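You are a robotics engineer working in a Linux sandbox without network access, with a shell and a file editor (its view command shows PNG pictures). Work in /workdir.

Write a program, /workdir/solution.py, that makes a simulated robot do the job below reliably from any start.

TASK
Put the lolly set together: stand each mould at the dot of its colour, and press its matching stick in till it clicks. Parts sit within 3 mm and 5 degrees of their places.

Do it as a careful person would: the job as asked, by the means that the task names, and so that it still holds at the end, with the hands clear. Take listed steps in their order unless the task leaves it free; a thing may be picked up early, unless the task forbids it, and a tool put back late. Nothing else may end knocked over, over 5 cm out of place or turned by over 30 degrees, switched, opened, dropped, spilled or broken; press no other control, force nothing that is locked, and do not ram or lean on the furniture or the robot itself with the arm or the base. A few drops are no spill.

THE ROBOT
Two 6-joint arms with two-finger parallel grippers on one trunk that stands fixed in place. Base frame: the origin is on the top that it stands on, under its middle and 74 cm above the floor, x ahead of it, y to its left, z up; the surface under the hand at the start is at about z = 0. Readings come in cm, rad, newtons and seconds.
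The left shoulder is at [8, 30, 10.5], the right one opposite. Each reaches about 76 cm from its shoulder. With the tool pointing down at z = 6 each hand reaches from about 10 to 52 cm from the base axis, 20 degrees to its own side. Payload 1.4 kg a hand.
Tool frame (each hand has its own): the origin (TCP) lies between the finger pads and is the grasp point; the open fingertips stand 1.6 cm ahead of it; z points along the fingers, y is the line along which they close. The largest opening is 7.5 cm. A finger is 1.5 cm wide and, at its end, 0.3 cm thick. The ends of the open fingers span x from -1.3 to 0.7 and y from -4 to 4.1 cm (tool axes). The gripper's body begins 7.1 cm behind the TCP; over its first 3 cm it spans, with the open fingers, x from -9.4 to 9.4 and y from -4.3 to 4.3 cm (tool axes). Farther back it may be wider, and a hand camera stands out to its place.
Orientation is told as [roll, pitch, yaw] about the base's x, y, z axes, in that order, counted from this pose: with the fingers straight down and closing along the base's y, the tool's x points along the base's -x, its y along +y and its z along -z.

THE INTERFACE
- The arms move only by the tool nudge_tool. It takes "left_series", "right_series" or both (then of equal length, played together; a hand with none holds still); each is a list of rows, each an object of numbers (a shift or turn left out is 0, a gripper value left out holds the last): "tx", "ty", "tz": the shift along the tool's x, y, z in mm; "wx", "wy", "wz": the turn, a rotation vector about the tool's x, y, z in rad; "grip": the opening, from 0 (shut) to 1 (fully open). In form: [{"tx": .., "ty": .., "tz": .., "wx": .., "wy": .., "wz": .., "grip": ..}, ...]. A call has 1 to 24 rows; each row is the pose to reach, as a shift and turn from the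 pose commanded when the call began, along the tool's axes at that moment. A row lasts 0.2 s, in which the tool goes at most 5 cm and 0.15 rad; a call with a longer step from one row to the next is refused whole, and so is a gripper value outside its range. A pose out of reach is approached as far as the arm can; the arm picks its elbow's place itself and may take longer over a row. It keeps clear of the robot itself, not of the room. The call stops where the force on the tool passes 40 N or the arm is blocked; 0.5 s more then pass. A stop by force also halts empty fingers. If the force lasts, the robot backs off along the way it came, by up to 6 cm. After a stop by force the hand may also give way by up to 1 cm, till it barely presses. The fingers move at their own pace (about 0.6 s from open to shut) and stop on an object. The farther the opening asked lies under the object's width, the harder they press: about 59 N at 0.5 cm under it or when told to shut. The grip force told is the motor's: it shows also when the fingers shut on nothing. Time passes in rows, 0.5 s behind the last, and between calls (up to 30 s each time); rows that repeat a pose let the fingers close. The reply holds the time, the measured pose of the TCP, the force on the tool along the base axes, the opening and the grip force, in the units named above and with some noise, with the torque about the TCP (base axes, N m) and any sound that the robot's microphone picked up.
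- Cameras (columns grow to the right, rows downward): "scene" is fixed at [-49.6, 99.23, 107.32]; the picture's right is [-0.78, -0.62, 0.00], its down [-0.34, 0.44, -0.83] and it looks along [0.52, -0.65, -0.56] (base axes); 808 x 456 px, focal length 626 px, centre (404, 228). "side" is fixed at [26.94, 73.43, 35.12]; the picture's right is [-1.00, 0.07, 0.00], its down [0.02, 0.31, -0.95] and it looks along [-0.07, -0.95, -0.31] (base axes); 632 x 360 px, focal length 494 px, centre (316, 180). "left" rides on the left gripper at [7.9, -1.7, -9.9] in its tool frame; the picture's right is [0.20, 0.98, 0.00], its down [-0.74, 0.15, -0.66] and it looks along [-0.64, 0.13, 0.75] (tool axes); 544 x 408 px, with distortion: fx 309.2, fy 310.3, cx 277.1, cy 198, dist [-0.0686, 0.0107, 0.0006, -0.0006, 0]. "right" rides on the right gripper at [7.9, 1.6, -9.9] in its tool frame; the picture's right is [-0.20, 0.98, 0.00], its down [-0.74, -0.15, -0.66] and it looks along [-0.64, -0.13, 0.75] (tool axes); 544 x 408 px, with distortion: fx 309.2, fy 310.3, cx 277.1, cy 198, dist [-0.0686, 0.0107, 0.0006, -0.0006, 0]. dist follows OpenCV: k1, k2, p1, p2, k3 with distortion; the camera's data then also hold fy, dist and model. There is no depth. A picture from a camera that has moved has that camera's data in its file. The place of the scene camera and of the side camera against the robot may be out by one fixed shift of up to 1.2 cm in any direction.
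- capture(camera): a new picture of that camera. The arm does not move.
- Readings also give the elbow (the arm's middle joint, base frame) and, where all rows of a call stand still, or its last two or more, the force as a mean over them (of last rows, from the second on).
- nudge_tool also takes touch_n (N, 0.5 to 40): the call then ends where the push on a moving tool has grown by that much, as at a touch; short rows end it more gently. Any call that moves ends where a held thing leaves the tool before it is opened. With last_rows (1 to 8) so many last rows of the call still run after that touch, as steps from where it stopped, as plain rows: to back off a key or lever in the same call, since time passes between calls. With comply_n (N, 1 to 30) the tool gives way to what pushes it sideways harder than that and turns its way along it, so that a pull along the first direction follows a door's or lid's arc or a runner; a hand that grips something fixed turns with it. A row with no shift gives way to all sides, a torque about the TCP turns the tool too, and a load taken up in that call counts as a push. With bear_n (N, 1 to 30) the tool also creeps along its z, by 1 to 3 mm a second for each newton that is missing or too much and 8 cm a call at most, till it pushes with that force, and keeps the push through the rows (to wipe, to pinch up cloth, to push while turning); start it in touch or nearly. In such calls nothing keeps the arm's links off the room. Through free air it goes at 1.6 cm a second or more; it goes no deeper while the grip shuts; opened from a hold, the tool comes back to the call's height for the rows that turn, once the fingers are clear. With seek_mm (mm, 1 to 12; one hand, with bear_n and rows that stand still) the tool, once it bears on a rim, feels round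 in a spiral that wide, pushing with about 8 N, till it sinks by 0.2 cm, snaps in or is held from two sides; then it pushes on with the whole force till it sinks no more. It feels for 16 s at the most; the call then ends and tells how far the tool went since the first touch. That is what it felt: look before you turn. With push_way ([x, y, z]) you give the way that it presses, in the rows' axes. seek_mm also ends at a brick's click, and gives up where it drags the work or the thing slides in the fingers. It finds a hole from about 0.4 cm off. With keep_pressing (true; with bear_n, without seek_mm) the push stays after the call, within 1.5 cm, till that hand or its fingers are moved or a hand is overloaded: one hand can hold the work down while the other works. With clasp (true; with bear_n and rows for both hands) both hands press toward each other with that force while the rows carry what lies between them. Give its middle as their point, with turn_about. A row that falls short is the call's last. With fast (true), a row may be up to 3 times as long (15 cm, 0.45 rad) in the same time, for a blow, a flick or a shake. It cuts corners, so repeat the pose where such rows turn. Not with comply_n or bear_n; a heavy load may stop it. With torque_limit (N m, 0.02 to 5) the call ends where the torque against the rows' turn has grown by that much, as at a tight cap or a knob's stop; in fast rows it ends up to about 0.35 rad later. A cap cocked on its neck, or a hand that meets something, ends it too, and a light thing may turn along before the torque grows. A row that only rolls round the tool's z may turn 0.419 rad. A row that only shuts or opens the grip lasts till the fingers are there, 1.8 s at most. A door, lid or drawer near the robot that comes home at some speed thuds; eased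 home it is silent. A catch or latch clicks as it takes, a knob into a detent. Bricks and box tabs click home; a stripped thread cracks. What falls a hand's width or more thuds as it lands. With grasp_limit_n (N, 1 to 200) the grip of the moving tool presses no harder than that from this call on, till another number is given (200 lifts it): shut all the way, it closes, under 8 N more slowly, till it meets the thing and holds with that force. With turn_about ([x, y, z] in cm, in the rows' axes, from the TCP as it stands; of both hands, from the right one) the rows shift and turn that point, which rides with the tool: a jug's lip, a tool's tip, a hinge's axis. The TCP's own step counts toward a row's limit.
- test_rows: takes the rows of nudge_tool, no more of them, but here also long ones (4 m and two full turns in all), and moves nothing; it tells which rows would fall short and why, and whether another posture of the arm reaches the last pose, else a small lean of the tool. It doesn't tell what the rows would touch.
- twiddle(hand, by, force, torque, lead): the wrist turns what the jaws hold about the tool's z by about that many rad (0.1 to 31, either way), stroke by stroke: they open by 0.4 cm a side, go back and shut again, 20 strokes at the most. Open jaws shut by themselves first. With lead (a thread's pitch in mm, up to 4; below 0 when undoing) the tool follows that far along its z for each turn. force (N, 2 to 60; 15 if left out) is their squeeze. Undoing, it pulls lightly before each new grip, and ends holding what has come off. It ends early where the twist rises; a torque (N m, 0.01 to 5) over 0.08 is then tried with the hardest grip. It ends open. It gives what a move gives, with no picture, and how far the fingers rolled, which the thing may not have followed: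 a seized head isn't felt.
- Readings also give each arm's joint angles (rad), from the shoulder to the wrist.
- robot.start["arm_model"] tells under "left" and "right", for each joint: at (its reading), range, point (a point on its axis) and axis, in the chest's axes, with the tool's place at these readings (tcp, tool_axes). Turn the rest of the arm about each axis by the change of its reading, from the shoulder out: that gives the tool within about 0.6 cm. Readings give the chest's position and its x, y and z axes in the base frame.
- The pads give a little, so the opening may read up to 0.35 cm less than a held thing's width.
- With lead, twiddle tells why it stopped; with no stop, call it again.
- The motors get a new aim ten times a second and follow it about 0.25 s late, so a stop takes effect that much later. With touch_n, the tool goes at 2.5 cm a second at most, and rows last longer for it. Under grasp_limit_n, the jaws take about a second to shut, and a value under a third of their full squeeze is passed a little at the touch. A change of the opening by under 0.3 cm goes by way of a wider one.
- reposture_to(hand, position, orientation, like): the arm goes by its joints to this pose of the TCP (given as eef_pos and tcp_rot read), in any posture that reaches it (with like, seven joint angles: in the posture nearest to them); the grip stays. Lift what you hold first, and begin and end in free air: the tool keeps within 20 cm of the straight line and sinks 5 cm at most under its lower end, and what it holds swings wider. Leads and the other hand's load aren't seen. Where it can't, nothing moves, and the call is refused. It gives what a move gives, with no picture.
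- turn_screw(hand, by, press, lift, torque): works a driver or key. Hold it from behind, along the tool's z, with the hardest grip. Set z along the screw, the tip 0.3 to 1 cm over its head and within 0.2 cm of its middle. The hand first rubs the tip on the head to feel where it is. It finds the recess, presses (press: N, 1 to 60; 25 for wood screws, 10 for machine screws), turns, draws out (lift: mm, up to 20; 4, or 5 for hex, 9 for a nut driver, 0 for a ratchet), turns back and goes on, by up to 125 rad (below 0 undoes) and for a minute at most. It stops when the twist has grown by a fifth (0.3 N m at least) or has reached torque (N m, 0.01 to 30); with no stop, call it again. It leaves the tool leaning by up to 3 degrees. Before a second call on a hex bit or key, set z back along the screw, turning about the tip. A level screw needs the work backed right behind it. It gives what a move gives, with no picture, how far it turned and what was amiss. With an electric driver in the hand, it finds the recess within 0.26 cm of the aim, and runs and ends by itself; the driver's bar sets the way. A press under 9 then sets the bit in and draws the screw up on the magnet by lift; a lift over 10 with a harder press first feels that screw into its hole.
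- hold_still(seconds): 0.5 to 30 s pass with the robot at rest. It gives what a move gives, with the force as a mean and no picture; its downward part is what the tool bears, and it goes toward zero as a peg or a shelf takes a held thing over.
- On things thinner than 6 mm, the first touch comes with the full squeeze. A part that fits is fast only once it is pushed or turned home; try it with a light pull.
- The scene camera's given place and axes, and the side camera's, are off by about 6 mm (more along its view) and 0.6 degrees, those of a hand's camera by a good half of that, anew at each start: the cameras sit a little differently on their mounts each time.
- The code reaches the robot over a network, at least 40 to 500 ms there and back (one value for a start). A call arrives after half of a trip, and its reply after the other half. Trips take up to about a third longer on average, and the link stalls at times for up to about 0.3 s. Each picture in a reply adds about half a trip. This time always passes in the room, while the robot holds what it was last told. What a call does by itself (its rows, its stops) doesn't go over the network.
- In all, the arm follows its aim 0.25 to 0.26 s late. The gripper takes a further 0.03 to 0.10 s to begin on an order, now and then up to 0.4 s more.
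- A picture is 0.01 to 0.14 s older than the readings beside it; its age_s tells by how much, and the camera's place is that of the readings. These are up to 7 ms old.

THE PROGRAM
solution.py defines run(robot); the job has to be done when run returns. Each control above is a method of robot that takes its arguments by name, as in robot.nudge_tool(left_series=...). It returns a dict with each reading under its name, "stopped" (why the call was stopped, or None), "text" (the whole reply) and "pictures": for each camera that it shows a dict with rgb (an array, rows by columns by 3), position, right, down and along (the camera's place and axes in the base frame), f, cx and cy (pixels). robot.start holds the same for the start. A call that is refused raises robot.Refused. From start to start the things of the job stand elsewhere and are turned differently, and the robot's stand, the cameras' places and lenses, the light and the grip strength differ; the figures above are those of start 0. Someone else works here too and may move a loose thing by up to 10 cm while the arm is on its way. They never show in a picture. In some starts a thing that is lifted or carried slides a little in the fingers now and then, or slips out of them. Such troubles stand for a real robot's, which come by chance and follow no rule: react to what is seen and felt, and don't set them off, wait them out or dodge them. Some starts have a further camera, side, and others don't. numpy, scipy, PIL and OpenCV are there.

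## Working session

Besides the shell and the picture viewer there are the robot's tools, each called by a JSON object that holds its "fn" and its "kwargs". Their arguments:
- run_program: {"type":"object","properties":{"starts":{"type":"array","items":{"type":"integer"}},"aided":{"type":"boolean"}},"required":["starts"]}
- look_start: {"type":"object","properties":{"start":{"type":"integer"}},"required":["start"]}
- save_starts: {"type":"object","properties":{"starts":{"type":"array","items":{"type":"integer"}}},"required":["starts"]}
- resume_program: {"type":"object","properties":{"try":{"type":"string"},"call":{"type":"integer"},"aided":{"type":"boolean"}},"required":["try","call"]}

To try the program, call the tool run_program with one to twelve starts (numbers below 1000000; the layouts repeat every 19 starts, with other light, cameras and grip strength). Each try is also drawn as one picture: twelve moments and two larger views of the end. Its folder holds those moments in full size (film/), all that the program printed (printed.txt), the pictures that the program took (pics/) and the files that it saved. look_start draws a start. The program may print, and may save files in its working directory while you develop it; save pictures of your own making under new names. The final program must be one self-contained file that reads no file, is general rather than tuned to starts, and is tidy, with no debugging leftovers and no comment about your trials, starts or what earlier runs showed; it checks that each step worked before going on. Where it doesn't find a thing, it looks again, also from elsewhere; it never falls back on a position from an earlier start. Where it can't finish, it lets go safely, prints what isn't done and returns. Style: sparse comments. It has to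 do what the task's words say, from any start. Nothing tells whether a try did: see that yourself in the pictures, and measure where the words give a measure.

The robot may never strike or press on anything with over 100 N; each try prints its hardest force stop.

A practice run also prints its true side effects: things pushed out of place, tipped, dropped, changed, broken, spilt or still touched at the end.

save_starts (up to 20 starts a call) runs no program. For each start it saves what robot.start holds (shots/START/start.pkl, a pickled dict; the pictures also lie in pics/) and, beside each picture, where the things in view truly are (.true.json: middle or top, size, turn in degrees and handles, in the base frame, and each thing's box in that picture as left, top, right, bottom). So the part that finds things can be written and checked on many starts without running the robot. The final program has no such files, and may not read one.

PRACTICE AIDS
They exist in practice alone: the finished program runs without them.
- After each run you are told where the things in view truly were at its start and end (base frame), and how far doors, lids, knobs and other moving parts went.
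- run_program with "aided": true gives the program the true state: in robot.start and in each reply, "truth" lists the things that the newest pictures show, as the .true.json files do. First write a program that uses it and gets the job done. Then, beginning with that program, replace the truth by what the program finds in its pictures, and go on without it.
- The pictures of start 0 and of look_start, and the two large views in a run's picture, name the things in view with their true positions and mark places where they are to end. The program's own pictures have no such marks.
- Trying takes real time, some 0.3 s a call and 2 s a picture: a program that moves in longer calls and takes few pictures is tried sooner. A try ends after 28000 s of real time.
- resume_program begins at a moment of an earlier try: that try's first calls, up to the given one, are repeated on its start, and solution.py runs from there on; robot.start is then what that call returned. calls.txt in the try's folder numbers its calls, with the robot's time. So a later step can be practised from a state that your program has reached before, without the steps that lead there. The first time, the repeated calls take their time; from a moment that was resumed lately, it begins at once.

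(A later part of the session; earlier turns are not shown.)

```bash
cd /workdir; python3 -c "
import json,pickle
for s in range(19):
    d=pickle.load(open(f'shots/{s}/start.pkl','rb'))
    print('---',s,d['left_eef_pos'],d['left_tcp_rot'],d['right_eef_pos'],d['right_tcp_rot'],list(d['pictures']), d['pictures']['scene']['position'], d['pictures']['scene']['f'],d['pictures']['scene']['rgb'].shape, d['pictures']['left']['f'], d['pictures']['side']['position'], d['chest position'])
    seen={}
    for c in ['scene','side','left','right']:
        for t in json.load(open(f'shots/{s}/pics/000_{c}.true.json'))['things']:
            seen.setdefault(t['name'],t)
    for n,t in seen.items(): print('   ',n,t['centre'],t['size'],t['yaw'],t['tilt'],t['foot_top_z'], {k:v for k,v in t.items() if k not in ('name','centre','size','yaw','tilt','foot_top_z','box')})
"; python3 -c "import cv2,scipy,numpy;print(cv2.__version__,scipy.__version__,numpy.__version__)"; python3 -c "import mujoco"; python3 -c "import matplotlib"; which gcc
```

```text
--- 0 [39.35, 29.63, 12.29] [-0.005, 0.032, 0.0] [20.31, -52.21, 12.55] [-0.007, 0.004, -0.005] ['scene', 'right', 'left', 'side'] [-49.6   99.23 107.32] 626.4 (456, 808, 3) 309.2 [26.94 73.43 35.12] [-0.0, -0.01, 10.49]
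    lolly stand [35.3, -17.8, 3.2] [23.6, 10.0, 6.3] -95.0 0 [0.0, 6.3] {}
    red lolly mould [41.0, 9.2, 2.0] [2.6, 4.8, 8.8] -84.0 89 [0.6, 3.4] {}
    yellow lolly mould [29.7, 20.4, 2.0] [2.6, 4.8, 8.8] -84.0 89 [0.6, 3.4] {}
    green lolly mould [31.1, 8.1, 2.0] [2.6, 4.8, 8.8] -84.0 89 [0.6, 3.4] {}
    blue lolly mould [39.6, 21.5, 2.0] [2.6, 4.8, 8.8] -84.0 89 [0.6, 3.4] {}
    red lolly stick [33.6, -43.4, 7.0] [3.0, 5.2, 10.3] -69.0 0 [1.8, 12.1] {}
    yellow lolly stick [45.2, -39.0, 7.0] [3.0, 5.2, 10.3] -69.0 0 [1.8, 12.1] {}
    green lolly stick [27.8, -45.6, 7.0] [3.0, 5.2, 10.3] -69.0 0 [1.8, 12.1] {}
    blue lolly stick [39.4, -41.2, 7.0] [3.0, 5.2, 10.3] -69.0 0 [1.8, 12.1] {}
    mould board [35.4, 14.8, 0.4] [24.0, 22.0, 0.8] -84.0 0 [0.0, 0.8] {}
    stick board [36.5, -42.3, 3.4] [12.0, 27.0, 6.8] -69.0 0 [0.0, 6.8] {}
    wooden tray [40.0, 62.2, 1.3] [21.0, 27.0, 2.5] -90.0 0 [0.0, 2.5] {}
    folded green t-shirt [11.6, 60.8, 3.0] [18.0, 19.9, 2.0] -89.0 0 [1.8, 4.3] {}
--- 1 [39.61, 29.6, 11.62] [-0.007, 0.019, 0.002] [20.28, -51.9, 12.1] [-0.001, -0.002, -0.004] ['scene', 'right', 'left', 'side'] [ 61.1  -61.02  81.91] 447.7 (456, 808, 3) 309.2 [-71.48 103.77  69.63] [-0.01, -0.01, 10.51]
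    lolly stand [33.9, -14.7, 3.2] [23.6, 10.0, 6.3] -97.0 0 [0.0, 6.3] {}
    red lolly mould [42.0, 9.3, 2.0] [2.6, 4.8, 8.8] -90.0 89 [0.6, 3.4] {}
    yellow lolly mould [32.0, 21.7, 2.0] [2.6, 4.8, 8.8] -90.0 89 [0.6, 3.4] {}
    green lolly mould [32.0, 9.3, 2.0] [2.6, 4.8, 8.8] -90.0 89 [0.6, 3.4] {}
    blue lolly mould [42.0, 21.7, 2.0] [2.6, 4.8, 8.8] -90.0 89 [0.6, 3.4] {}
    red lolly stick [34.2, -44.0, 7.0] [3.0, 5.2, 10.3] -92.0 0 [1.8, 12.1] {}
    yellow lolly stick [46.6, -44.5, 7.0] [3.0, 5.2, 10.3] -92.0 0 [1.8, 12.1] {}
    green lolly stick [28.0, -43.7, 7.0] [3.0, 5.2, 10.3] -92.0 0 [1.8, 12.1] {}
    blue lolly stick [40.4, -44.2, 7.0] [3.0, 5.2, 10.3] -92.0 0 [1.8, 12.1] {}
    mould board [37.0, 15.5, 0.4] [24.0, 22.0, 0.8] -90.0 0 [0.0, 0.8] {}
    stick board [37.3, -44.1, 3.4] [12.0, 27.0, 6.8] -92.0 0 [0.0, 6.8] {}
    wooden tray [40.0, 62.2, 1.3] [21.0, 27.0, 2.5] -90.0 0 [0.0, 2.5] {}
    folded green t-shirt [11.6, 60.8, 3.0] [18.0, 19.9, 2.0] -89.0 0 [1.8, 4.3] {}
--- 2 [39.65, 29.58, 11.55] [-0.007, 0.018, 0.0] [19.61, -52.27, 12.15] [-0.002, -0.003, -0.002] ['scene', 'right', 'left', 'side'] [-8.29 28.96 89.26] 402.1 (456, 808, 3) 309.2 [19.92 73.11 42.02] [-0.0, -0.0, 10.5]
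    lolly stand [39.0, -16.9, 3.2] [23.6, 10.0, 6.3] -85.0 0 [0.0, 6.3] {}
    red lolly mould [38.8, 9.6, 2.0] [2.6, 4.8, 8.8] -83.0 89 [0.6, 3.4] {}
    yellow lolly mould [27.3, 20.8, 2.0] [2.6, 4.8, 8.8] -83.0 89 [0.6, 3.4] {}
    green lolly mould [28.8, 8.4, 2.0] [2.6, 4.8, 8.8] -83.0 89 [0.6, 3.4] {}
    blue lolly mould [37.3, 22.0, 2.0] [2.6, 4.8, 8.8] -83.0 89 [0.6, 3.4] {}
    red lolly stick [34.5, -45.0, 7.0] [3.0, 5.2, 10.3] -97.0 0 [1.8, 12.1] {}
    yellow lolly stick [46.8, -46.5, 7.0] [3.0, 5.2, 10.3] -97.0 0 [1.8, 12.1] {}
    green lolly stick [28.4, -44.2, 7.0] [3.0, 5.2, 10.3] -97.0 0 [1.8, 12.1] {}
    blue lolly stick [40.7, -45.7, 7.0] [3.0, 5.2, 10.3] -97.0 0 [1.8, 12.1] {}
    mould board [33.1, 15.2, 0.4] [24.0, 22.0, 0.8] -83.0 0 [0.0, 0.8] {}
    stick board [37.6, -45.3, 3.4] [12.0, 27.0, 6.8] -97.0 0 [0.0, 6.8] {}
    wooden tray [40.0, 62.2, 1.3] [21.0, 27.0, 2.5] -90.0 0 [0.0, 2.5] {}
--- 3 [39.85, 29.56, 12.02] [-0.007, 0.01, 0.0] [19.77, -52.5, 12.01] [-0.007, 0.007, 0.009] ['scene', 'right', 'left', 'side'] [ 58.58 -58.61  85.37] 429.0 (456, 808, 3) 309.2 [-26.49  49.47  46.59] [0.0, -0.01, 10.5]
    lolly stand [37.3, -14.8, 3.2] [23.6, 10.0, 6.3] -110.0 0 [0.0, 6.3] {}
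    red lolly mould [41.1, 9.6, 2.0] [2.6, 4.8, 8.8] -84.0 89 [0.6, 3.4] {}
    yellow lolly mould [29.9, 20.9, 2.0] [2.6, 4.8, 8.8] -84.0 89 [0.6, 3.4] {}
    green lolly mould [31.1, 8.6, 2.0] [2.6, 4.8, 8.8] -84.0 89 [0.6, 3.4] {}
    blue lolly mould [39.8, 21.9, 2.0] [2.6, 4.8, 8.8] -84.0 89 [0.6, 3.4] {}
    red lolly stick [33.2, -47.0, 7.0] [3.0, 5.2, 10.3] -90.0 0 [1.8, 12.1] {}
    yellow lolly stick [45.6, -47.1, 7.0] [3.0, 5.2, 10.3] -90.0 0 [1.8, 12.1] {}
    green lolly stick [27.0, -47.0, 7.0] [3.0, 5.2, 10.3] -90.0 0 [1.8, 12.1] {}
    blue lolly stick [39.4, -47.0, 7.0] [3.0, 5.2, 10.3] -90.0 0 [1.8, 12.1] {}
    mould board [35.5, 15.2, 0.4] [24.0, 22.0, 0.8] -84.0 0 [0.0, 0.8] {}
    stick board [36.3, -47.0, 3.4] [12.0, 27.0, 6.8] -90.0 0 [0.0, 6.8] {}
    wooden tray [40.0, 62.2, 1.3] [21.0, 27.0, 2.5] -90.0 0 [0.0, 2.5] {}
    folded green t-shirt [11.6, 60.8, 3.0] [18.0, 19.9, 2.0] -89.0 0 [1.8, 4.3] {}
--- 4 [39.8, 29.59, 11.76] [-0.007, 0.01, 0.0] [20.0, -52.14, 12.09] [-0.003, 0.005, -0.003] ['scene', 'right', 'left', 'side'] [-27.52  36.23  67.93] 567.0 (456, 808, 3) 309.2 [-100.14  141.73   92.63] [-0.0, 0.01, 10.52]
    lolly stand [34.3, -13.0, 3.2] [23.6, 10.0, 6.3] -72.0 0 [0.0, 6.3] {}
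    red lolly mould [37.2, 8.4, 2.0] [2.6, 4.8, 8.8] -96.0 89 [0.6, 3.4] {}
    yellow lolly mould [28.6, 21.8, 2.0] [2.6, 4.8, 8.8] -96.0 89 [0.6, 3.4] {}
    green lolly mould [27.2, 9.5, 2.0] [2.6, 4.8, 8.8] -96.0 89 [0.6, 3.4] {}
    blue lolly mould [38.5, 20.8, 2.0] [2.6, 4.8, 8.8] -96.0 89 [0.6, 3.4] {}
    red lolly stick [33.7, -47.4, 7.0] [3.0, 5.2, 10.3] -81.0 0 [1.8, 12.1] {}
    yellow lolly stick [46.0, -45.6, 7.0] [3.0, 5.2, 10.3] -81.0 0 [1.8, 12.1] {}
    green lolly stick [27.6, -48.4, 7.0] [3.0, 5.2, 10.3] -81.0 0 [1.8, 12.1] {}
    blue lolly stick [39.9, -46.5, 7.0] [3.0, 5.2, 10.3] -81.0 0 [1.8, 12.1] {}
    mould board [32.9, 15.1, 0.4] [24.0, 22.0, 0.8] -96.0 0 [0.0, 0.8] {}
    stick board [36.8, -47.0, 3.4] [12.0, 27.0, 6.8] -81.0 0 [0.0, 6.8] {}
    wooden tray [40.0, 62.2, 1.3] [21.0, 27.0, 2.5] -90.0 0 [0.0, 2.5] {}
    folded green t-shirt [11.6, 60.8, 3.0] [18.0, 19.9, 2.0] -89.0 0 [1.8, 4.3] {}
--- 5 [39.7, 29.58, 11.5] [-0.007, 0.016, 0.002] [19.39, -52.59, 12.2] [-0.012, -0.009, 0.0] ['scene', 'right', 'left', 'side'] [57.39 29.79 90.75] 462.3 (456, 808, 3) 309.2 [-88.42  92.99  58.77] [-0.01, 0.0, 10.49]
    lolly stand [37.7, -18.8, 3.2] [23.6, 10.0, 6.3] -79.0 0 [0.0, 6.3] {}
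    red lolly mould [40.0, 9.0, 2.0] [2.6, 4.8, 8.8] -93.0 89 [0.6, 3.4] {}
    yellow lolly mould [30.6, 21.9, 2.0] [2.6, 4.8, 8.8] -93.0 89 [0.6, 3.4] {}
    green lolly mould [30.0, 9.5, 2.0] [2.6, 4.8, 8.8] -93.0 89 [0.6, 3.4] {}
    blue lolly mould [40.6, 21.4, 2.0] [2.6, 4.8, 8.8] -93.0 89 [0.6, 3.4] {}
    red lolly stick [34.8, -48.1, 7.0] [3.0, 5.2, 10.3] -85.0 0 [1.8, 12.1] {}
    yellow lolly stick [47.2, -47.0, 7.0] [3.0, 5.2, 10.3] -85.0 0 [1.8, 12.1] {}
    green lolly stick [28.6, -48.7, 7.0] [3.0, 5.2, 10.3] -85.0 0 [1.8, 12.1] {}
    blue lolly stick [41.0, -47.5, 7.0] [3.0, 5.2, 10.3] -85.0 0 [1.8, 12.1] {}
    mould board [35.3, 15.5, 0.4] [24.0, 22.0, 0.8] -93.0 0 [0.0, 0.8] {}
    stick board [37.9, -47.8, 3.4] [12.0, 27.0, 6.8] -85.0 0 [0.0, 6.8] {}
    wooden tray [40.0, 62.2, 1.3] [21.0, 27.0, 2.5] -90.0 0 [0.0, 2.5] {}
    folded green t-shirt [11.6, 60.8, 3.0] [18.0, 19.9, 2.0] -89.0 0 [1.8, 4.3] {}
--- 6 [39.65, 29.63, 11.52] [-0.005, 0.019, 0.003] [19.35, -52.49, 12.0] [-0.002, 0.009, -0.002] ['scene', 'right', 'left', 'side'] [-77.52 127.23 147.46] 626.4 (456, 808, 3) 309.2 [-43.21 132.27  62.45] [-0.01, -0.02, 10.5]
    lolly stand [32.3, -12.1, 3.2] [23.6, 10.0, 6.3] -85.0 0 [0.0, 6.3] {}
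    red lolly mould [38.8, 9.5, 2.0] [2.6, 4.8, 8.8] -85.0 89 [0.6, 3.4] {}
    yellow lolly mould [27.8, 21.1, 2.0] [2.6, 4.8, 8.8] -85.0 89 [0.6, 3.4] {}
    green lolly mould [28.9, 8.7, 2.0] [2.6, 4.8, 8.8] -85.0 89 [0.6, 3.4] {}
    blue lolly mould [37.8, 21.9, 2.0] [2.6, 4.8, 8.8] -85.0 89 [0.6, 3.4] {}
    red lolly stick [34.5, -48.0, 7.0] [3.0, 5.2, 10.3] -101.0 0 [1.8, 12.1] {}
    yellow lolly stick [46.6, -50.3, 7.0] [3.0, 5.2, 10.3] -101.0 0 [1.8, 12.1] {}
    green lolly stick [28.4, -46.8, 7.0] [3.0, 5.2, 10.3] -101.0 0 [1.8, 12.1] {}
    blue lolly stick [40.5, -49.1, 7.0] [3.0, 5.2, 10.3] -101.0 0 [1.8, 12.1] {}
    mould board [33.3, 15.3, 0.4] [24.0, 22.0, 0.8] -85.0 0 [0.0, 0.8] {}
    stick board [37.5, -48.5, 3.4] [12.0, 27.0, 6.8] -101.0 0 [0.0, 6.8] {}
    wooden tray [40.0, 62.2, 1.3] [21.0, 27.0, 2.5] -90.0 0 [0.0, 2.5] {}
    folded green t-shirt [11.6, 60.8, 3.0] [18.0, 19.9, 2.0] -89.0 0 [1.8, 4.3] {}
    lolly set leaflet [61.1, -8.5, 13.3] [42.0, 19.3, 26.5] -88.0 0 [0.0, 26.5] {}
--- 7 [39.61, 29.58, 10.94] [-0.009, 0.021, 0.0] [20.14, -52.1, 12.24] [0.0, 0.0, 0.003] ['scene', 'right', 'left', 'side'] [-88.09 129.8  125.8 ] 626.4 (456, 808, 3) 309.2 [-23.11  51.79  48.72] [0.0, -0.0, 10.51]
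    lolly stand [36.1, -13.8, 3.2] [23.6, 10.0, 6.3] -96.0 0 [0.0, 6.3] {}
    red lolly mould [39.6, 9.5, 2.0] [2.6, 4.8, 8.8] -91.0 89 [0.6, 3.4] {}
    yellow lolly mould [29.8, 22.0, 2.0] [2.6, 4.8, 8.8] -91.0 89 [0.6, 3.4] {}
    green lolly mould [29.6, 9.6, 2.0] [2.6, 4.8, 8.8] -91.0 89 [0.6, 3.4] {}
    blue lolly mould [39.8, 21.9, 2.0] [2.6, 4.8, 8.8] -91.0 89 [0.6, 3.4] {}
    red lolly stick [33.2, -48.9, 7.0] [3.0, 5.2, 10.3] -74.0 0 [1.8, 12.1] {}
    yellow lolly stick [45.1, -45.4, 7.0] [3.0, 5.2, 10.3] -74.0 0 [1.8, 12.1] {}
    green lolly stick [27.2, -50.6, 7.0] [3.0, 5.2, 10.3] -74.0 0 [1.8, 12.1] {}
    blue lolly stick [39.1, -47.1, 7.0] [3.0, 5.2, 10.3] -74.0 0 [1.8, 12.1] {}
    mould board [34.7, 15.7, 0.4] [24.0, 22.0, 0.8] -91.0 0 [0.0, 0.8] {}
    stick board [36.1, -48.0, 3.4] [12.0, 27.0, 6.8] -74.0 0 [0.0, 6.8] {}
    wooden tray [40.0, 62.2, 1.3] [21.0, 27.0, 2.5] -90.0 0 [0.0, 2.5] {}
    folded green t-shirt [11.6, 60.8, 3.0] [18.0, 19.9, 2.0] -89.0 0 [1.8, 4.3] {}
--- 8 [39.63, 29.59, 11.71] [-0.005, 0.019, 0.0] [20.59, -51.85, 12.01] [0.004, 0.002, -0.003] ['scene', 'right', 'left', 'side'] [-48.03  87.52 121.27] 626.4 (456, 808, 3) 309.2 [-89.29 156.14  70.37] [0.01, -0.01, 10.49]
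    lolly stand [32.9, -13.4, 3.2] [23.6, 10.0, 6.3] -87.0 0 [0.0, 6.3] {}
    red lolly mould [39.2, 8.8, 2.0] [2.6, 4.8, 8.8] -93.0 89 [0.6, 3.4] {}
    yellow lolly mould [29.9, 21.7, 2.0] [2.6, 4.8, 8.8] -93.0 89 [0.6, 3.4] {}
    green lolly mould [29.3, 9.3, 2.0] [2.6, 4.8, 8.8] -93.0 89 [0.6, 3.4] {}
    blue lolly mould [39.9, 21.2, 2.0] [2.6, 4.8, 8.8] -93.0 89 [0.6, 3.4] {}
    red lolly stick [34.0, -45.0, 7.0] [3.0, 5.2, 10.3] -77.0 0 [1.8, 12.1] {}
    yellow lolly stick [46.1, -42.2, 7.0] [3.0, 5.2, 10.3] -77.0 0 [1.8, 12.1] {}
    green lolly stick [28.0, -46.4, 7.0] [3.0, 5.2, 10.3] -77.0 0 [1.8, 12.1] {}
    blue lolly stick [40.1, -43.6, 7.0] [3.0, 5.2, 10.3] -77.0 0 [1.8, 12.1] {}
    mould board [34.6, 15.2, 0.4] [24.0, 22.0, 0.8] -93.0 0 [0.0, 0.8] {}
    stick board [37.1, -44.3, 3.4] [12.0, 27.0, 6.8] -77.0 0 [0.0, 6.8] {}
    wooden tray [40.0, 62.2, 1.3] [21.0, 27.0, 2.5] -90.0 0 [0.0, 2.5] {}
    folded green t-shirt [11.6, 60.8, 3.0] [18.0, 19.9, 2.0] -89.0 0 [1.8, 4.3] {}
--- 9 [39.74, 29.58, 11.5] [-0.007, 0.014, 0.001] [18.63, -52.85, 11.94] [0.002, -0.002, -0.004] ['scene', 'right', 'left', 'side'] [-64.05 147.39 129.13] 626.4 (456, 808, 3) 309.2 [-11.08  66.    37.78] [-0.01, 0.01, 10.52]
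    lolly stand [37.4, -20.2, 3.2] [23.6, 10.0, 6.3] -125.0 0 [0.0, 6.3] {}
    red lolly mould [42.7, 8.3, 2.0] [2.6, 4.8, 8.8] -93.0 89 [0.6, 3.4] {}
    yellow lolly mould [33.3, 21.2, 2.0] [2.6, 4.8, 8.8] -93.0 89 [0.6, 3.4] {}
    green lolly mould [32.7, 8.8, 2.0] [2.6, 4.8, 8.8] -93.0 89 [0.6, 3.4] {}
    blue lolly mould [43.3, 20.7, 2.0] [2.6, 4.8, 8.8] -93.0 89 [0.6, 3.4] {}
    red lolly stick [34.4, -47.9, 7.0] [3.0, 5.2, 10.3] -105.0 0 [1.8, 12.1] {}
    yellow lolly stick [46.4, -51.0, 7.0] [3.0, 5.2, 10.3] -105.0 0 [1.8, 12.1] {}
    green lolly stick [28.4, -46.3, 7.0] [3.0, 5.2, 10.3] -105.0 0 [1.8, 12.1] {}
    blue lolly stick [40.4, -49.5, 7.0] [3.0, 5.2, 10.3] -105.0 0 [1.8, 12.1] {}
    mould board [38.0, 14.8, 0.4] [24.0, 22.0, 0.8] -93.0 0 [0.0, 0.8] {}
    stick board [37.4, -48.7, 3.4] [12.0, 27.0, 6.8] -105.0 0 [0.0, 6.8] {}
    wooden tray [40.0, 62.2, 1.3] [21.0, 27.0, 2.5] -90.0 0 [0.0, 2.5] {}
    folded green t-shirt [11.6, 60.8, 3.0] [18.0, 19.9, 2.0] -89.0 0 [1.8, 4.3] {}
--- 10 [39.79, 29.56, 11.48] [-0.005, 0.012, 0.0] [19.69, -52.46, 12.2] [-0.016, -0.005, -0.002] ['scene', 'right', 'left', 'side'] [ 49.8  -63.37  85.95] 460.7 (456, 808, 3) 309.2 [ -0.62 -24.44  99.44] [0.0, -0.0, 10.5]
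    lolly stand [36.9, -19.4, 3.2] [23.6, 10.0, 6.3] -70.0 0 [0.0, 6.3] {}
    red lolly mould [42.0, 8.9, 2.0] [2.6, 4.8, 8.8] -91.0 89 [0.6, 3.4] {}
    yellow lolly mould [32.3, 21.6, 2.0] [2.6, 4.8, 8.8] -91.0 89 [0.6, 3.4] {}
    green lolly mould [32.0, 9.2, 2.0] [2.6, 4.8, 8.8] -91.0 89 [0.6, 3.4] {}
    blue lolly mould [42.3, 21.3, 2.0] [2.6, 4.8, 8.8] -91.0 89 [0.6, 3.4] {}
    red lolly stick [33.7, -45.6, 7.0] [3.0, 5.2, 10.3] -81.0 0 [1.8, 12.1] {}
    yellow lolly stick [45.9, -43.6, 7.0] [3.0, 5.2, 10.3] -81.0 0 [1.8, 12.1] {}
    green lolly stick [27.5, -46.5, 7.0] [3.0, 5.2, 10.3] -81.0 0 [1.8, 12.1] {}
    blue lolly stick [39.8, -44.6, 7.0] [3.0, 5.2, 10.3] -81.0 0 [1.8, 12.1] {}
    mould board [37.1, 15.3, 0.4] [24.0, 22.0, 0.8] -91.0 0 [0.0, 0.8] {}
    stick board [36.7, -45.1, 3.4] [12.0, 27.0, 6.8] -81.0 0 [0.0, 6.8] {}
    wooden tray [40.0, 62.2, 1.3] [21.0, 27.0, 2.5] -90.0 0 [0.0, 2.5] {}
    folded green t-shirt [11.6, 60.8, 3.0] [18.0, 19.9, 2.0] -89.0 0 [1.8, 4.3] {}
--- 11 [39.82, 29.62, 11.61] [-0.005, 0.009, 0.002] [20.4, -51.95, 12.0] [0.005, 0.002, 0.0] ['scene', 'right', 'left', 'side'] [-40.3   64.89  81.99] 626.4 (456, 808, 3) 309.2 [-47.75 122.11  65.1 ] [-0.0, -0.0, 10.5]
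    lolly stand [34.2, -16.4, 3.2] [23.6, 10.0, 6.3] -90.0 0 [0.0, 6.3] {}
    red lolly mould [42.9, 8.4, 2.0] [2.6, 4.8, 8.8] -91.0 89 [0.6, 3.4] {}
    yellow lolly mould [33.2, 21.0, 2.0] [2.6, 4.8, 8.8] -91.0 89 [0.6, 3.4] {}
    green lolly mould [32.9, 8.6, 2.0] [2.6, 4.8, 8.8] -91.0 89 [0.6, 3.4] {}
    blue lolly mould [43.2, 20.8, 2.0] [2.6, 4.8, 8.8] -91.0 89 [0.6, 3.4] {}
    red lolly stick [34.1, -46.3, 7.0] [3.0, 5.2, 10.3] -61.0 0 [1.8, 12.1] {}
    yellow lolly stick [44.9, -40.3, 7.0] [3.0, 5.2, 10.3] -61.0 0 [1.8, 12.1] {}
    green lolly stick [28.7, -49.3, 7.0] [3.0, 5.2, 10.3] -61.0 0 [1.8, 12.1] {}
    blue lolly stick [39.5, -43.3, 7.0] [3.0, 5.2, 10.3] -61.0 0 [1.8, 12.1] {}
    mould board [38.0, 14.7, 0.4] [24.0, 22.0, 0.8] -91.0 0 [0.0, 0.8] {}
    stick board [36.8, -44.8, 3.4] [12.0, 27.0, 6.8] -61.0 0 [0.0, 6.8] {}
    wooden tray [40.0, 62.2, 1.3] [21.0, 27.0, 2.5] -90.0 0 [0.0, 2.5] {}
    folded green t-shirt [11.6, 60.8, 3.0] [18.0, 19.9, 2.0] -89.0 0 [1.8, 4.3] {}
--- 12 [39.81, 29.64, 10.73] [-0.006, 0.01, 0.002] [19.76, -52.25, 11.96] [0.003, 0.005, -0.004] ['scene', 'right', 'left', 'side'] [ 49.54 -60.79  89.04] 424.7 (456, 808, 3) 309.2 [  4.03  -3.84 102.3 ] [-0.01, -0.0, 10.49]
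    lolly stand [38.7, -14.6, 3.2] [23.6, 10.0, 6.3] -84.0 0 [0.0, 6.3] {}
    red lolly mould [42.9, 8.2, 2.0] [2.6, 4.8, 8.8] -92.0 89 [0.6, 3.4] {}
    yellow lolly mould [33.4, 21.0, 2.0] [2.6, 4.8, 8.8] -92.0 89 [0.6, 3.4] {}
    green lolly mould [32.9, 8.6, 2.0] [2.6, 4.8, 8.8] -92.0 89 [0.6, 3.4] {}
    blue lolly mould [43.3, 20.6, 2.0] [2.6, 4.8, 8.8] -92.0 89 [0.6, 3.4] {}
    red lolly stick [33.5, -47.3, 7.0] [3.0, 5.2, 10.3] -97.0 0 [1.8, 12.1] {}
    yellow lolly stick [45.8, -48.9, 7.0] [3.0, 5.2, 10.3] -97.0 0 [1.8, 12.1] {}
    green lolly stick [27.4, -46.6, 7.0] [3.0, 5.2, 10.3] -97.0 0 [1.8, 12.1] {}
    blue lolly stick [39.7, -48.1, 7.0] [3.0, 5.2, 10.3] -97.0 0 [1.8, 12.1] {}
    mould board [38.1, 14.6, 0.4] [24.0, 22.0, 0.8] -92.0 0 [0.0, 0.8] {}
    stick board [36.6, -47.7, 3.4] [12.0, 27.0, 6.8] -97.0 0 [0.0, 6.8] {}
    wooden tray [40.0, 62.2, 1.3] [21.0, 27.0, 2.5] -90.0 0 [0.0, 2.5] {}
    folded green t-shirt [11.6, 60.8, 3.0] [18.0, 19.9, 2.0] -89.0 0 [1.8, 4.3] {}
--- 13 [39.39, 29.66, 11.58] [-0.003, 0.028, 0.002] [19.84, -52.41, 11.96] [-0.005, 0.003, -0.003] ['scene', 'right', 'left', 'side'] [-14.74  28.85  84.09] 463.4 (456, 808, 3) 309.2 [ 31.95 106.98  47.94] [-0.0, -0.0, 10.49]
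    lolly stand [35.4, -14.0, 3.2] [23.6, 10.0, 6.3] -121.0 0 [0.0, 6.3] {}
    red lolly mould [38.0, 8.3, 2.0] [2.6, 4.8, 8.8] -90.0 89 [0.6, 3.4] {}
    yellow lolly mould [28.1, 20.8, 2.0] [2.6, 4.8, 8.8] -90.0 89 [0.6, 3.4] {}
    green lolly mould [28.0, 8.4, 2.0] [2.6, 4.8, 8.8] -90.0 89 [0.6, 3.4] {}
    blue lolly mould [38.1, 20.7, 2.0] [2.6, 4.8, 8.8] -90.0 89 [0.6, 3.4] {}
    red lolly stick [34.9, -47.6, 7.0] [3.0, 5.2, 10.3] -84.0 0 [1.8, 12.1] {}
    yellow lolly stick [47.2, -46.3, 7.0] [3.0, 5.2, 10.3] -84.0 0 [1.8, 12.1] {}
    green lolly stick [28.7, -48.3, 7.0] [3.0, 5.2, 10.3] -84.0 0 [1.8, 12.1] {}
    blue lolly stick [41.0, -46.9, 7.0] [3.0, 5.2, 10.3] -84.0 0 [1.8, 12.1] {}
    mould board [33.1, 14.6, 0.4] [24.0, 22.0, 0.8] -90.0 0 [0.0, 0.8] {}
    stick board [37.9, -47.3, 3.4] [12.0, 27.0, 6.8] -84.0 0 [0.0, 6.8] {}
    wooden tray [40.0, 62.2, 1.3] [21.0, 27.0, 2.5] -90.0 0 [0.0, 2.5] {}
--- 14 [39.68, 29.58, 11.55] [-0.007, 0.016, 0.002] [19.15, -52.66, 12.18] [-0.009, -0.007, -0.003] ['scene', 'right', 'left', 'side'] [-49.09  80.1  130.4 ] 626.4 (456, 808, 3) 309.2 [-43.19  85.33  45.76] [0.0, 0.02, 10.5]
    lolly stand [38.5, -19.4, 3.2] [23.6, 10.0, 6.3] -79.0 0 [0.0, 6.3] {}
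    red lolly mould [40.0, 8.8, 2.0] [2.6, 4.8, 8.8] -91.0 89 [0.6, 3.4] {}
    yellow lolly mould [30.1, 21.4, 2.0] [2.6, 4.8, 8.8] -91.0 89 [0.6, 3.4] {}
    green lolly mould [30.0, 9.0, 2.0] [2.6, 4.8, 8.8] -91.0 89 [0.6, 3.4] {}
    blue lolly mould [40.1, 21.2, 2.0] [2.6, 4.8, 8.8] -91.0 89 [0.6, 3.4] {}
    red lolly stick [35.5, -48.8, 7.0] [3.0, 5.2, 10.3] -84.0 0 [1.8, 12.1] {}
    yellow lolly stick [47.9, -47.5, 7.0] [3.0, 5.2, 10.3] -84.0 0 [1.8, 12.1] {}
    green lolly stick [29.4, -49.4, 7.0] [3.0, 5.2, 10.3] -84.0 0 [1.8, 12.1] {}
    blue lolly stick [41.7, -48.1, 7.0] [3.0, 5.2, 10.3] -84.0 0 [1.8, 12.1] {}
    mould board [35.1, 15.1, 0.4] [24.0, 22.0, 0.8] -91.0 0 [0.0, 0.8] {}
    stick board [38.6, -48.5, 3.4] [12.0, 27.0, 6.8] -84.0 0 [0.0, 6.8] {}
    wooden tray [40.0, 62.2, 1.3] [21.0, 27.0, 2.5] -90.0 0 [0.0, 2.5] {}
    folded green t-shirt [11.6, 60.8, 3.0] [18.0, 19.9, 2.0] -89.0 0 [1.8, 4.3] {}
--- 15 [39.7, 29.55, 11.62] [-0.007, 0.016, 0.0] [19.48, -52.43, 12.34] [-0.009, -0.009, -0.005] ['scene', 'right', 'left', 'side'] [ 58.84 -60.97  85.23] 425.4 (456, 808, 3) 309.2 [10.82 17.75 99.32] [0.01, 0.02, 10.5]
    lolly stand [38.9, -17.9, 3.2] [23.6, 10.0, 6.3] -112.0 0 [0.0, 6.3] {}
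    red lolly mould [42.3, 9.0, 2.0] [2.6, 4.8, 8.8] -86.0 89 [0.6, 3.4] {}
    yellow lolly mould [31.5, 20.7, 2.0] [2.6, 4.8, 8.8] -86.0 89 [0.6, 3.4] {}
    green lolly mould [32.4, 8.4, 2.0] [2.6, 4.8, 8.8] -86.0 89 [0.6, 3.4] {}
    blue lolly mould [41.5, 21.4, 2.0] [2.6, 4.8, 8.8] -86.0 89 [0.6, 3.4] {}
    red lolly stick [34.0, -44.5, 7.0] [3.0, 5.2, 10.3] -106.0 0 [1.8, 12.1] {}
    yellow lolly stick [45.9, -48.0, 7.0] [3.0, 5.2, 10.3] -106.0 0 [1.8, 12.1] {}
    green lolly stick [28.1, -42.8, 7.0] [3.0, 5.2, 10.3] -106.0 0 [1.8, 12.1] {}
    blue lolly stick [40.0, -46.3, 7.0] [3.0, 5.2, 10.3] -106.0 0 [1.8, 12.1] {}
    mould board [36.9, 14.9, 0.4] [24.0, 22.0, 0.8] -86.0 0 [0.0, 0.8] {}
    stick board [37.0, -45.4, 3.4] [12.0, 27.0, 6.8] -106.0 0 [0.0, 6.8] {}
    wooden tray [40.0, 62.2, 1.3] [21.0, 27.0, 2.5] -90.0 0 [0.0, 2.5] {}
    folded green t-shirt [11.6, 60.8, 3.0] [18.0, 19.9, 2.0] -89.0 0 [1.8, 4.3] {}
--- 16 [39.42, 29.58, 11.69] [-0.005, 0.026, 0.0] [20.16, -52.36, 12.03] [-0.011, 0.003, -0.003] ['scene', 'right', 'left', 'side'] [-61.47  93.43 100.81] 626.4 (456, 808, 3) 309.2 [-128.58  201.48   73.87] [0.01, -0.02, 10.48]
    lolly stand [33.4, -16.2, 3.2] [23.6, 10.0, 6.3] -76.0 0 [0.0, 6.3] {}
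    red lolly mould [43.6, 9.2, 2.0] [2.6, 4.8, 8.8] -91.0 89 [0.6, 3.4] {}
    yellow lolly mould [33.9, 21.8, 2.0] [2.6, 4.8, 8.8] -91.0 89 [0.6, 3.4] {}
    green lolly mould [33.7, 9.4, 2.0] [2.6, 4.8, 8.8] -91.0 89 [0.6, 3.4] {}
    blue lolly mould [43.9, 21.6, 2.0] [2.6, 4.8, 8.8] -91.0 89 [0.6, 3.4] {}
    red lolly stick [33.4, -42.6, 7.0] [3.0, 5.2, 10.3] -99.0 0 [1.8, 12.1] {}
    yellow lolly stick [45.6, -44.6, 7.0] [3.0, 5.2, 10.3] -99.0 0 [1.8, 12.1] {}
    green lolly stick [27.3, -41.6, 7.0] [3.0, 5.2, 10.3] -99.0 0 [1.8, 12.1] {}
    blue lolly stick [39.5, -43.6, 7.0] [3.0, 5.2, 10.3] -99.0 0 [1.8, 12.1] {}
    mould board [38.8, 15.5, 0.4] [24.0, 22.0, 0.8] -91.0 0 [0.0, 0.8] {}
    stick board [36.5, -43.1, 3.4] [12.0, 27.0, 6.8] -99.0 0 [0.0, 6.8] {}
    wooden tray [40.0, 62.2, 1.3] [21.0, 27.0, 2.5] -90.0 0 [0.0, 2.5] {}
    folded green t-shirt [11.6, 60.8, 3.0] [18.0, 19.9, 2.0] -89.0 0 [1.8, 4.3] {}
--- 17 [39.65, 29.56, 11.53] [-0.007, 0.017, 0.0] [20.77, -51.95, 11.9] [-0.004, -0.002, 0.0] ['scene', 'right', 'left', 'side'] [ 46.41 -61.28  87.76] 447.8 (456, 808, 3) 309.2 [-17.44  97.09  46.38] [-0.02, 0.01, 10.5]
    lolly stand [32.0, -12.9, 3.2] [23.6, 10.0, 6.3] -81.0 0 [0.0, 6.3] {}
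    red lolly mould [41.7, 9.1, 2.0] [2.6, 4.8, 8.8] -92.0 89 [0.6, 3.4] {}
    yellow lolly mould [32.1, 21.7, 2.0] [2.6, 4.8, 8.8] -92.0 89 [0.6, 3.4] {}
    green lolly mould [31.7, 9.3, 2.0] [2.6, 4.8, 8.8] -92.0 89 [0.6, 3.4] {}
    blue lolly mould [42.1, 21.5, 2.0] [2.6, 4.8, 8.8] -92.0 89 [0.6, 3.4] {}
    red lolly stick [33.7, -41.7, 7.0] [3.0, 5.2, 10.3] -101.0 0 [1.8, 12.1] {}
    yellow lolly stick [45.9, -44.0, 7.0] [3.0, 5.2, 10.3] -101.0 0 [1.8, 12.1] {}
    green lolly stick [27.6, -40.6, 7.0] [3.0, 5.2, 10.3] -101.0 0 [1.8, 12.1] {}
    blue lolly stick [39.8, -42.8, 7.0] [3.0, 5.2, 10.3] -101.0 0 [1.8, 12.1] {}
    mould board [36.9, 15.4, 0.4] [24.0, 22.0, 0.8] -92.0 0 [0.0, 0.8] {}
    stick board [36.7, -42.3, 3.4] [12.0, 27.0, 6.8] -101.0 0 [0.0, 6.8] {}
    wooden tray [40.0, 62.2, 1.3] [21.0, 27.0, 2.5] -90.0 0 [0.0, 2.5] {}
    folded green t-shirt [11.6, 60.8, 3.0] [18.0, 19.9, 2.0] -89.0 0 [1.8, 4.3] {}
    lolly set leaflet [61.8, -9.5, 13.3] [42.0, 19.3, 26.5] -89.0 0 [0.0, 26.5] {}
--- 18 [39.8, 29.54, 11.08] [-0.007, 0.014, 0.002] [20.1, -52.38, 12.64] [-0.008, -0.002, -0.005] ['scene', 'right', 'left', 'side'] [-59.32 150.22 124.29] 626.4 (456, 808, 3) 309.2 [-94.22 157.7   52.48] [0.01, 0.0, 10.51]
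    lolly stand [38.6, -19.2, 3.2] [23.6, 10.0, 6.3] -65.0 0 [0.0, 6.3] {}
    red lolly mould [41.1, 8.9, 2.0] [2.6, 4.8, 8.8] -93.0 89 [0.6, 3.4] {}
    yellow lolly mould [31.7, 21.7, 2.0] [2.6, 4.8, 8.8] -93.0 89 [0.6, 3.4] {}
    green lolly mould [31.1, 9.3, 2.0] [2.6, 4.8, 8.8] -93.0 89 [0.6, 3.4] {}
    blue lolly mould [41.7, 21.3, 2.0] [2.6, 4.8, 8.8] -93.0 89 [0.6, 3.4] {}
    red lolly stick [34.2, -46.5, 7.0] [3.0, 5.2, 10.3] -66.0 0 [1.8, 12.1] {}
    yellow lolly stick [45.5, -41.5, 7.0] [3.0, 5.2, 10.3] -66.0 0 [1.8, 12.1] {}
    green lolly stick [28.5, -49.0, 7.0] [3.0, 5.2, 10.3] -66.0 0 [1.8, 12.1] {}
    blue lolly stick [39.9, -44.0, 7.0] [3.0, 5.2, 10.3] -66.0 0 [1.8, 12.1] {}
    mould board [36.4, 15.3, 0.4] [24.0, 22.0, 0.8] -93.0 0 [0.0, 0.8] {}
    stick board [37.0, -45.2, 3.4] [12.0, 27.0, 6.8] -66.0 0 [0.0, 6.8] {}
    wooden tray [40.0, 62.2, 1.3] [21.0, 27.0, 2.5] -90.0 0 [0.0, 2.5] {}
    folded green t-shirt [11.6, 60.8, 3.0] [18.0, 19.9, 2.0] -89.0 0 [1.8, 4.3] {}
4.12.0 1.16.1 2.3.5Traceback (most recent call last):
  File "<string>", line 1, in <module>
    import matplotlib
ModuleNotFoundError: No module named 'matplotlib'
which: no gcc in (/usr/local/sbin:/usr/local/bin:/usr/sbin:/usr/bin:/sbin:/bin)
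```

```bash
cd /workdir; mkdir -p v; python3 -c "
import cv2,numpy as np
ims=[cv2.imread(f'shots/{s}/pics/000_scene.png') for s in range(19)]
print([i.shape for i in ims])
ims=[cv2.resize(i,(808,456)) for i in ims]+[np.zeros((456,808,3),np.uint8)]*5
for k in range(4):
    a=ims[k*6:k*6+6]
    cv2.imwrite(f'v/sc{k}.png',np.vstack([np.hstack(a[i*2:i*2+2]) for i in range(3)]))
"
```

```text
[(456, 808, 3), (456, 808, 3), (456, 808, 3), (456, 808, 3), (456, 808, 3), (456, 808, 3), (456, 808, 3), (456, 808, 3), (456, 808, 3), (456, 808, 3), (456, 808, 3), (456, 808, 3), (456, 808, 3), (456, 808, 3), (456, 808, 3), (456, 808, 3), (456, 808, 3), (456, 808, 3), (456, 808, 3)]
```

View /workdir/v/sc0.png

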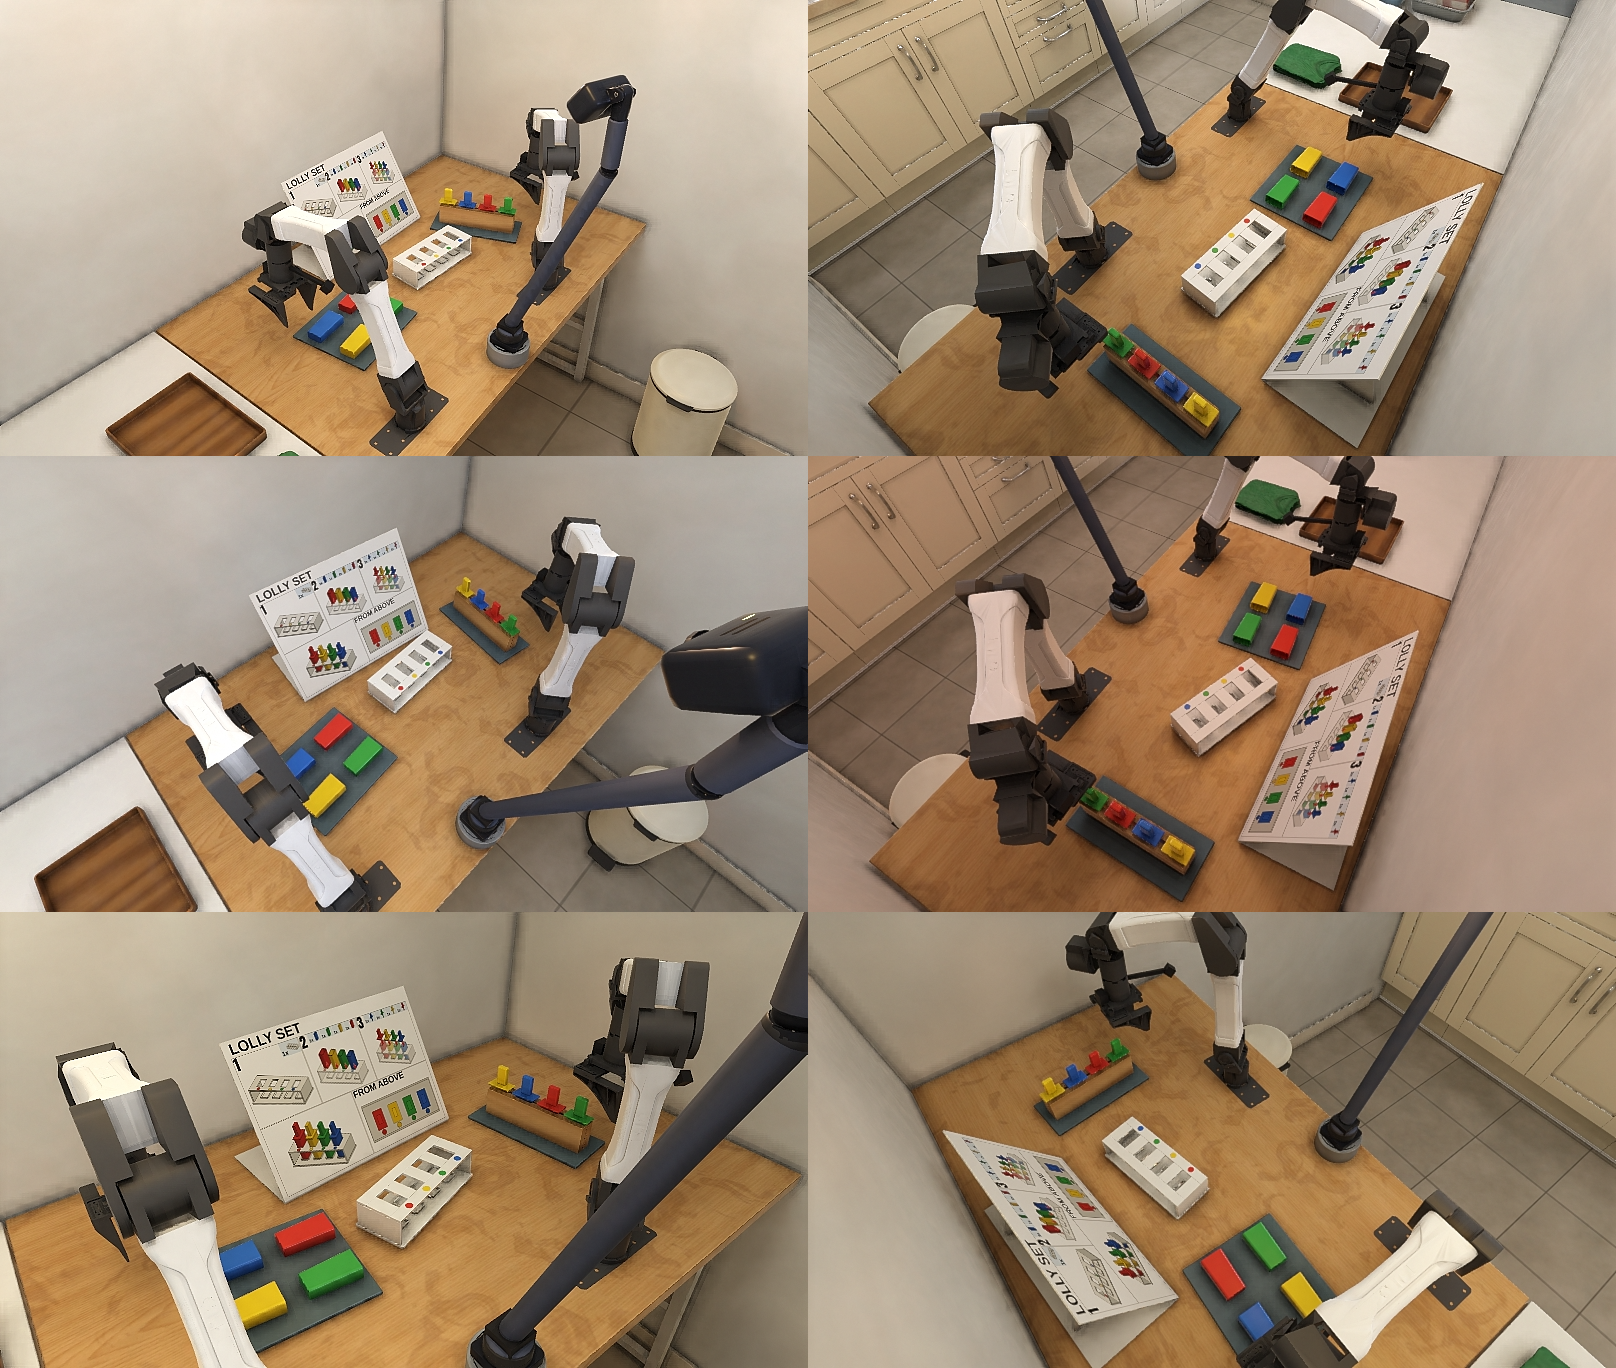

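View /workdir/v/sc1.png

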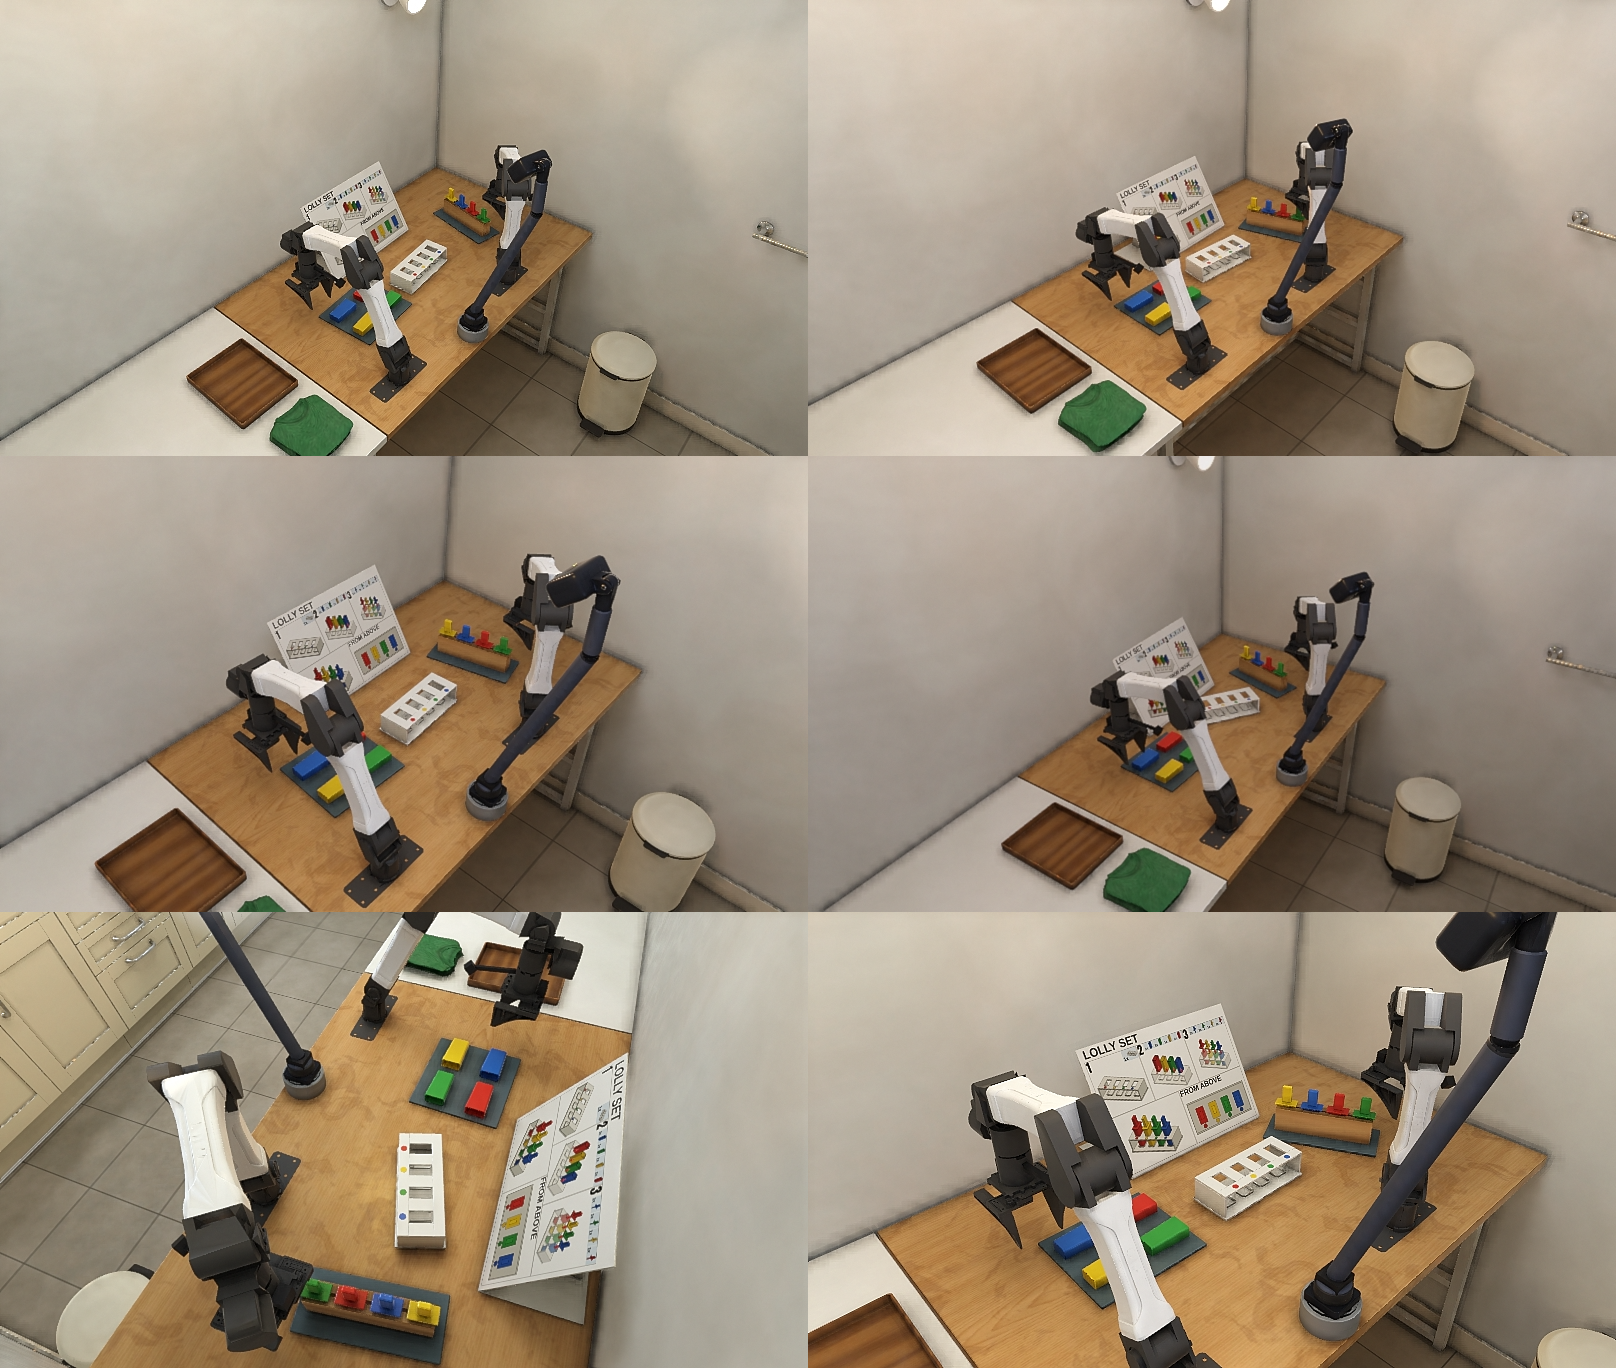

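{"fn": "look_start", "kwargs": {"start": 1}}

```text
time: 0.0
left_eef_pos: [39.61, 29.6, 11.62]
left_tcp_rot: [-0.007, 0.019, 0.002]
left_wrist_force: [-0.1, 0.5, 0.5]
left_torque: [-0.03, -0.01, 0.01]
left_gripper_width: 7.5
left_finger_force: 0.1
left_joint angles: [0.007, 0.442, 0.0, 1.323, 1.396, 1.564, 0.009]
left_elbow: [19.59, 29.65, 34.55]
right_eef_pos: [20.28, -51.9, 12.1]
right_tcp_rot: [-0.001, -0.002, -0.004]
right_wrist_force: [-0.1, -0.1, -0.1]
right_torque: [-0.02, -0.02, -0.01]
right_gripper_width: 7.47
right_finger_force: 0.0
right_joint angles: [-0.866, 0.058, 0.0, 1.782, 1.3, 1.571, -0.86]
right_elbow: [8.15, -32.57, 36.55]
chest position: [-0.01, -0.01, 10.51]
chest axes: [[1.0, 0.0, 0.0], [0.0, 1.0, 0.0], [0.0, 0.0, 1.0]]
pictures: runs/002_start1/pics/000_scene.png, runs/002_start1/pics/000_right.png, runs/002_start1/pics/000_left.png, runs/002_start1/pics/000_side.png
```

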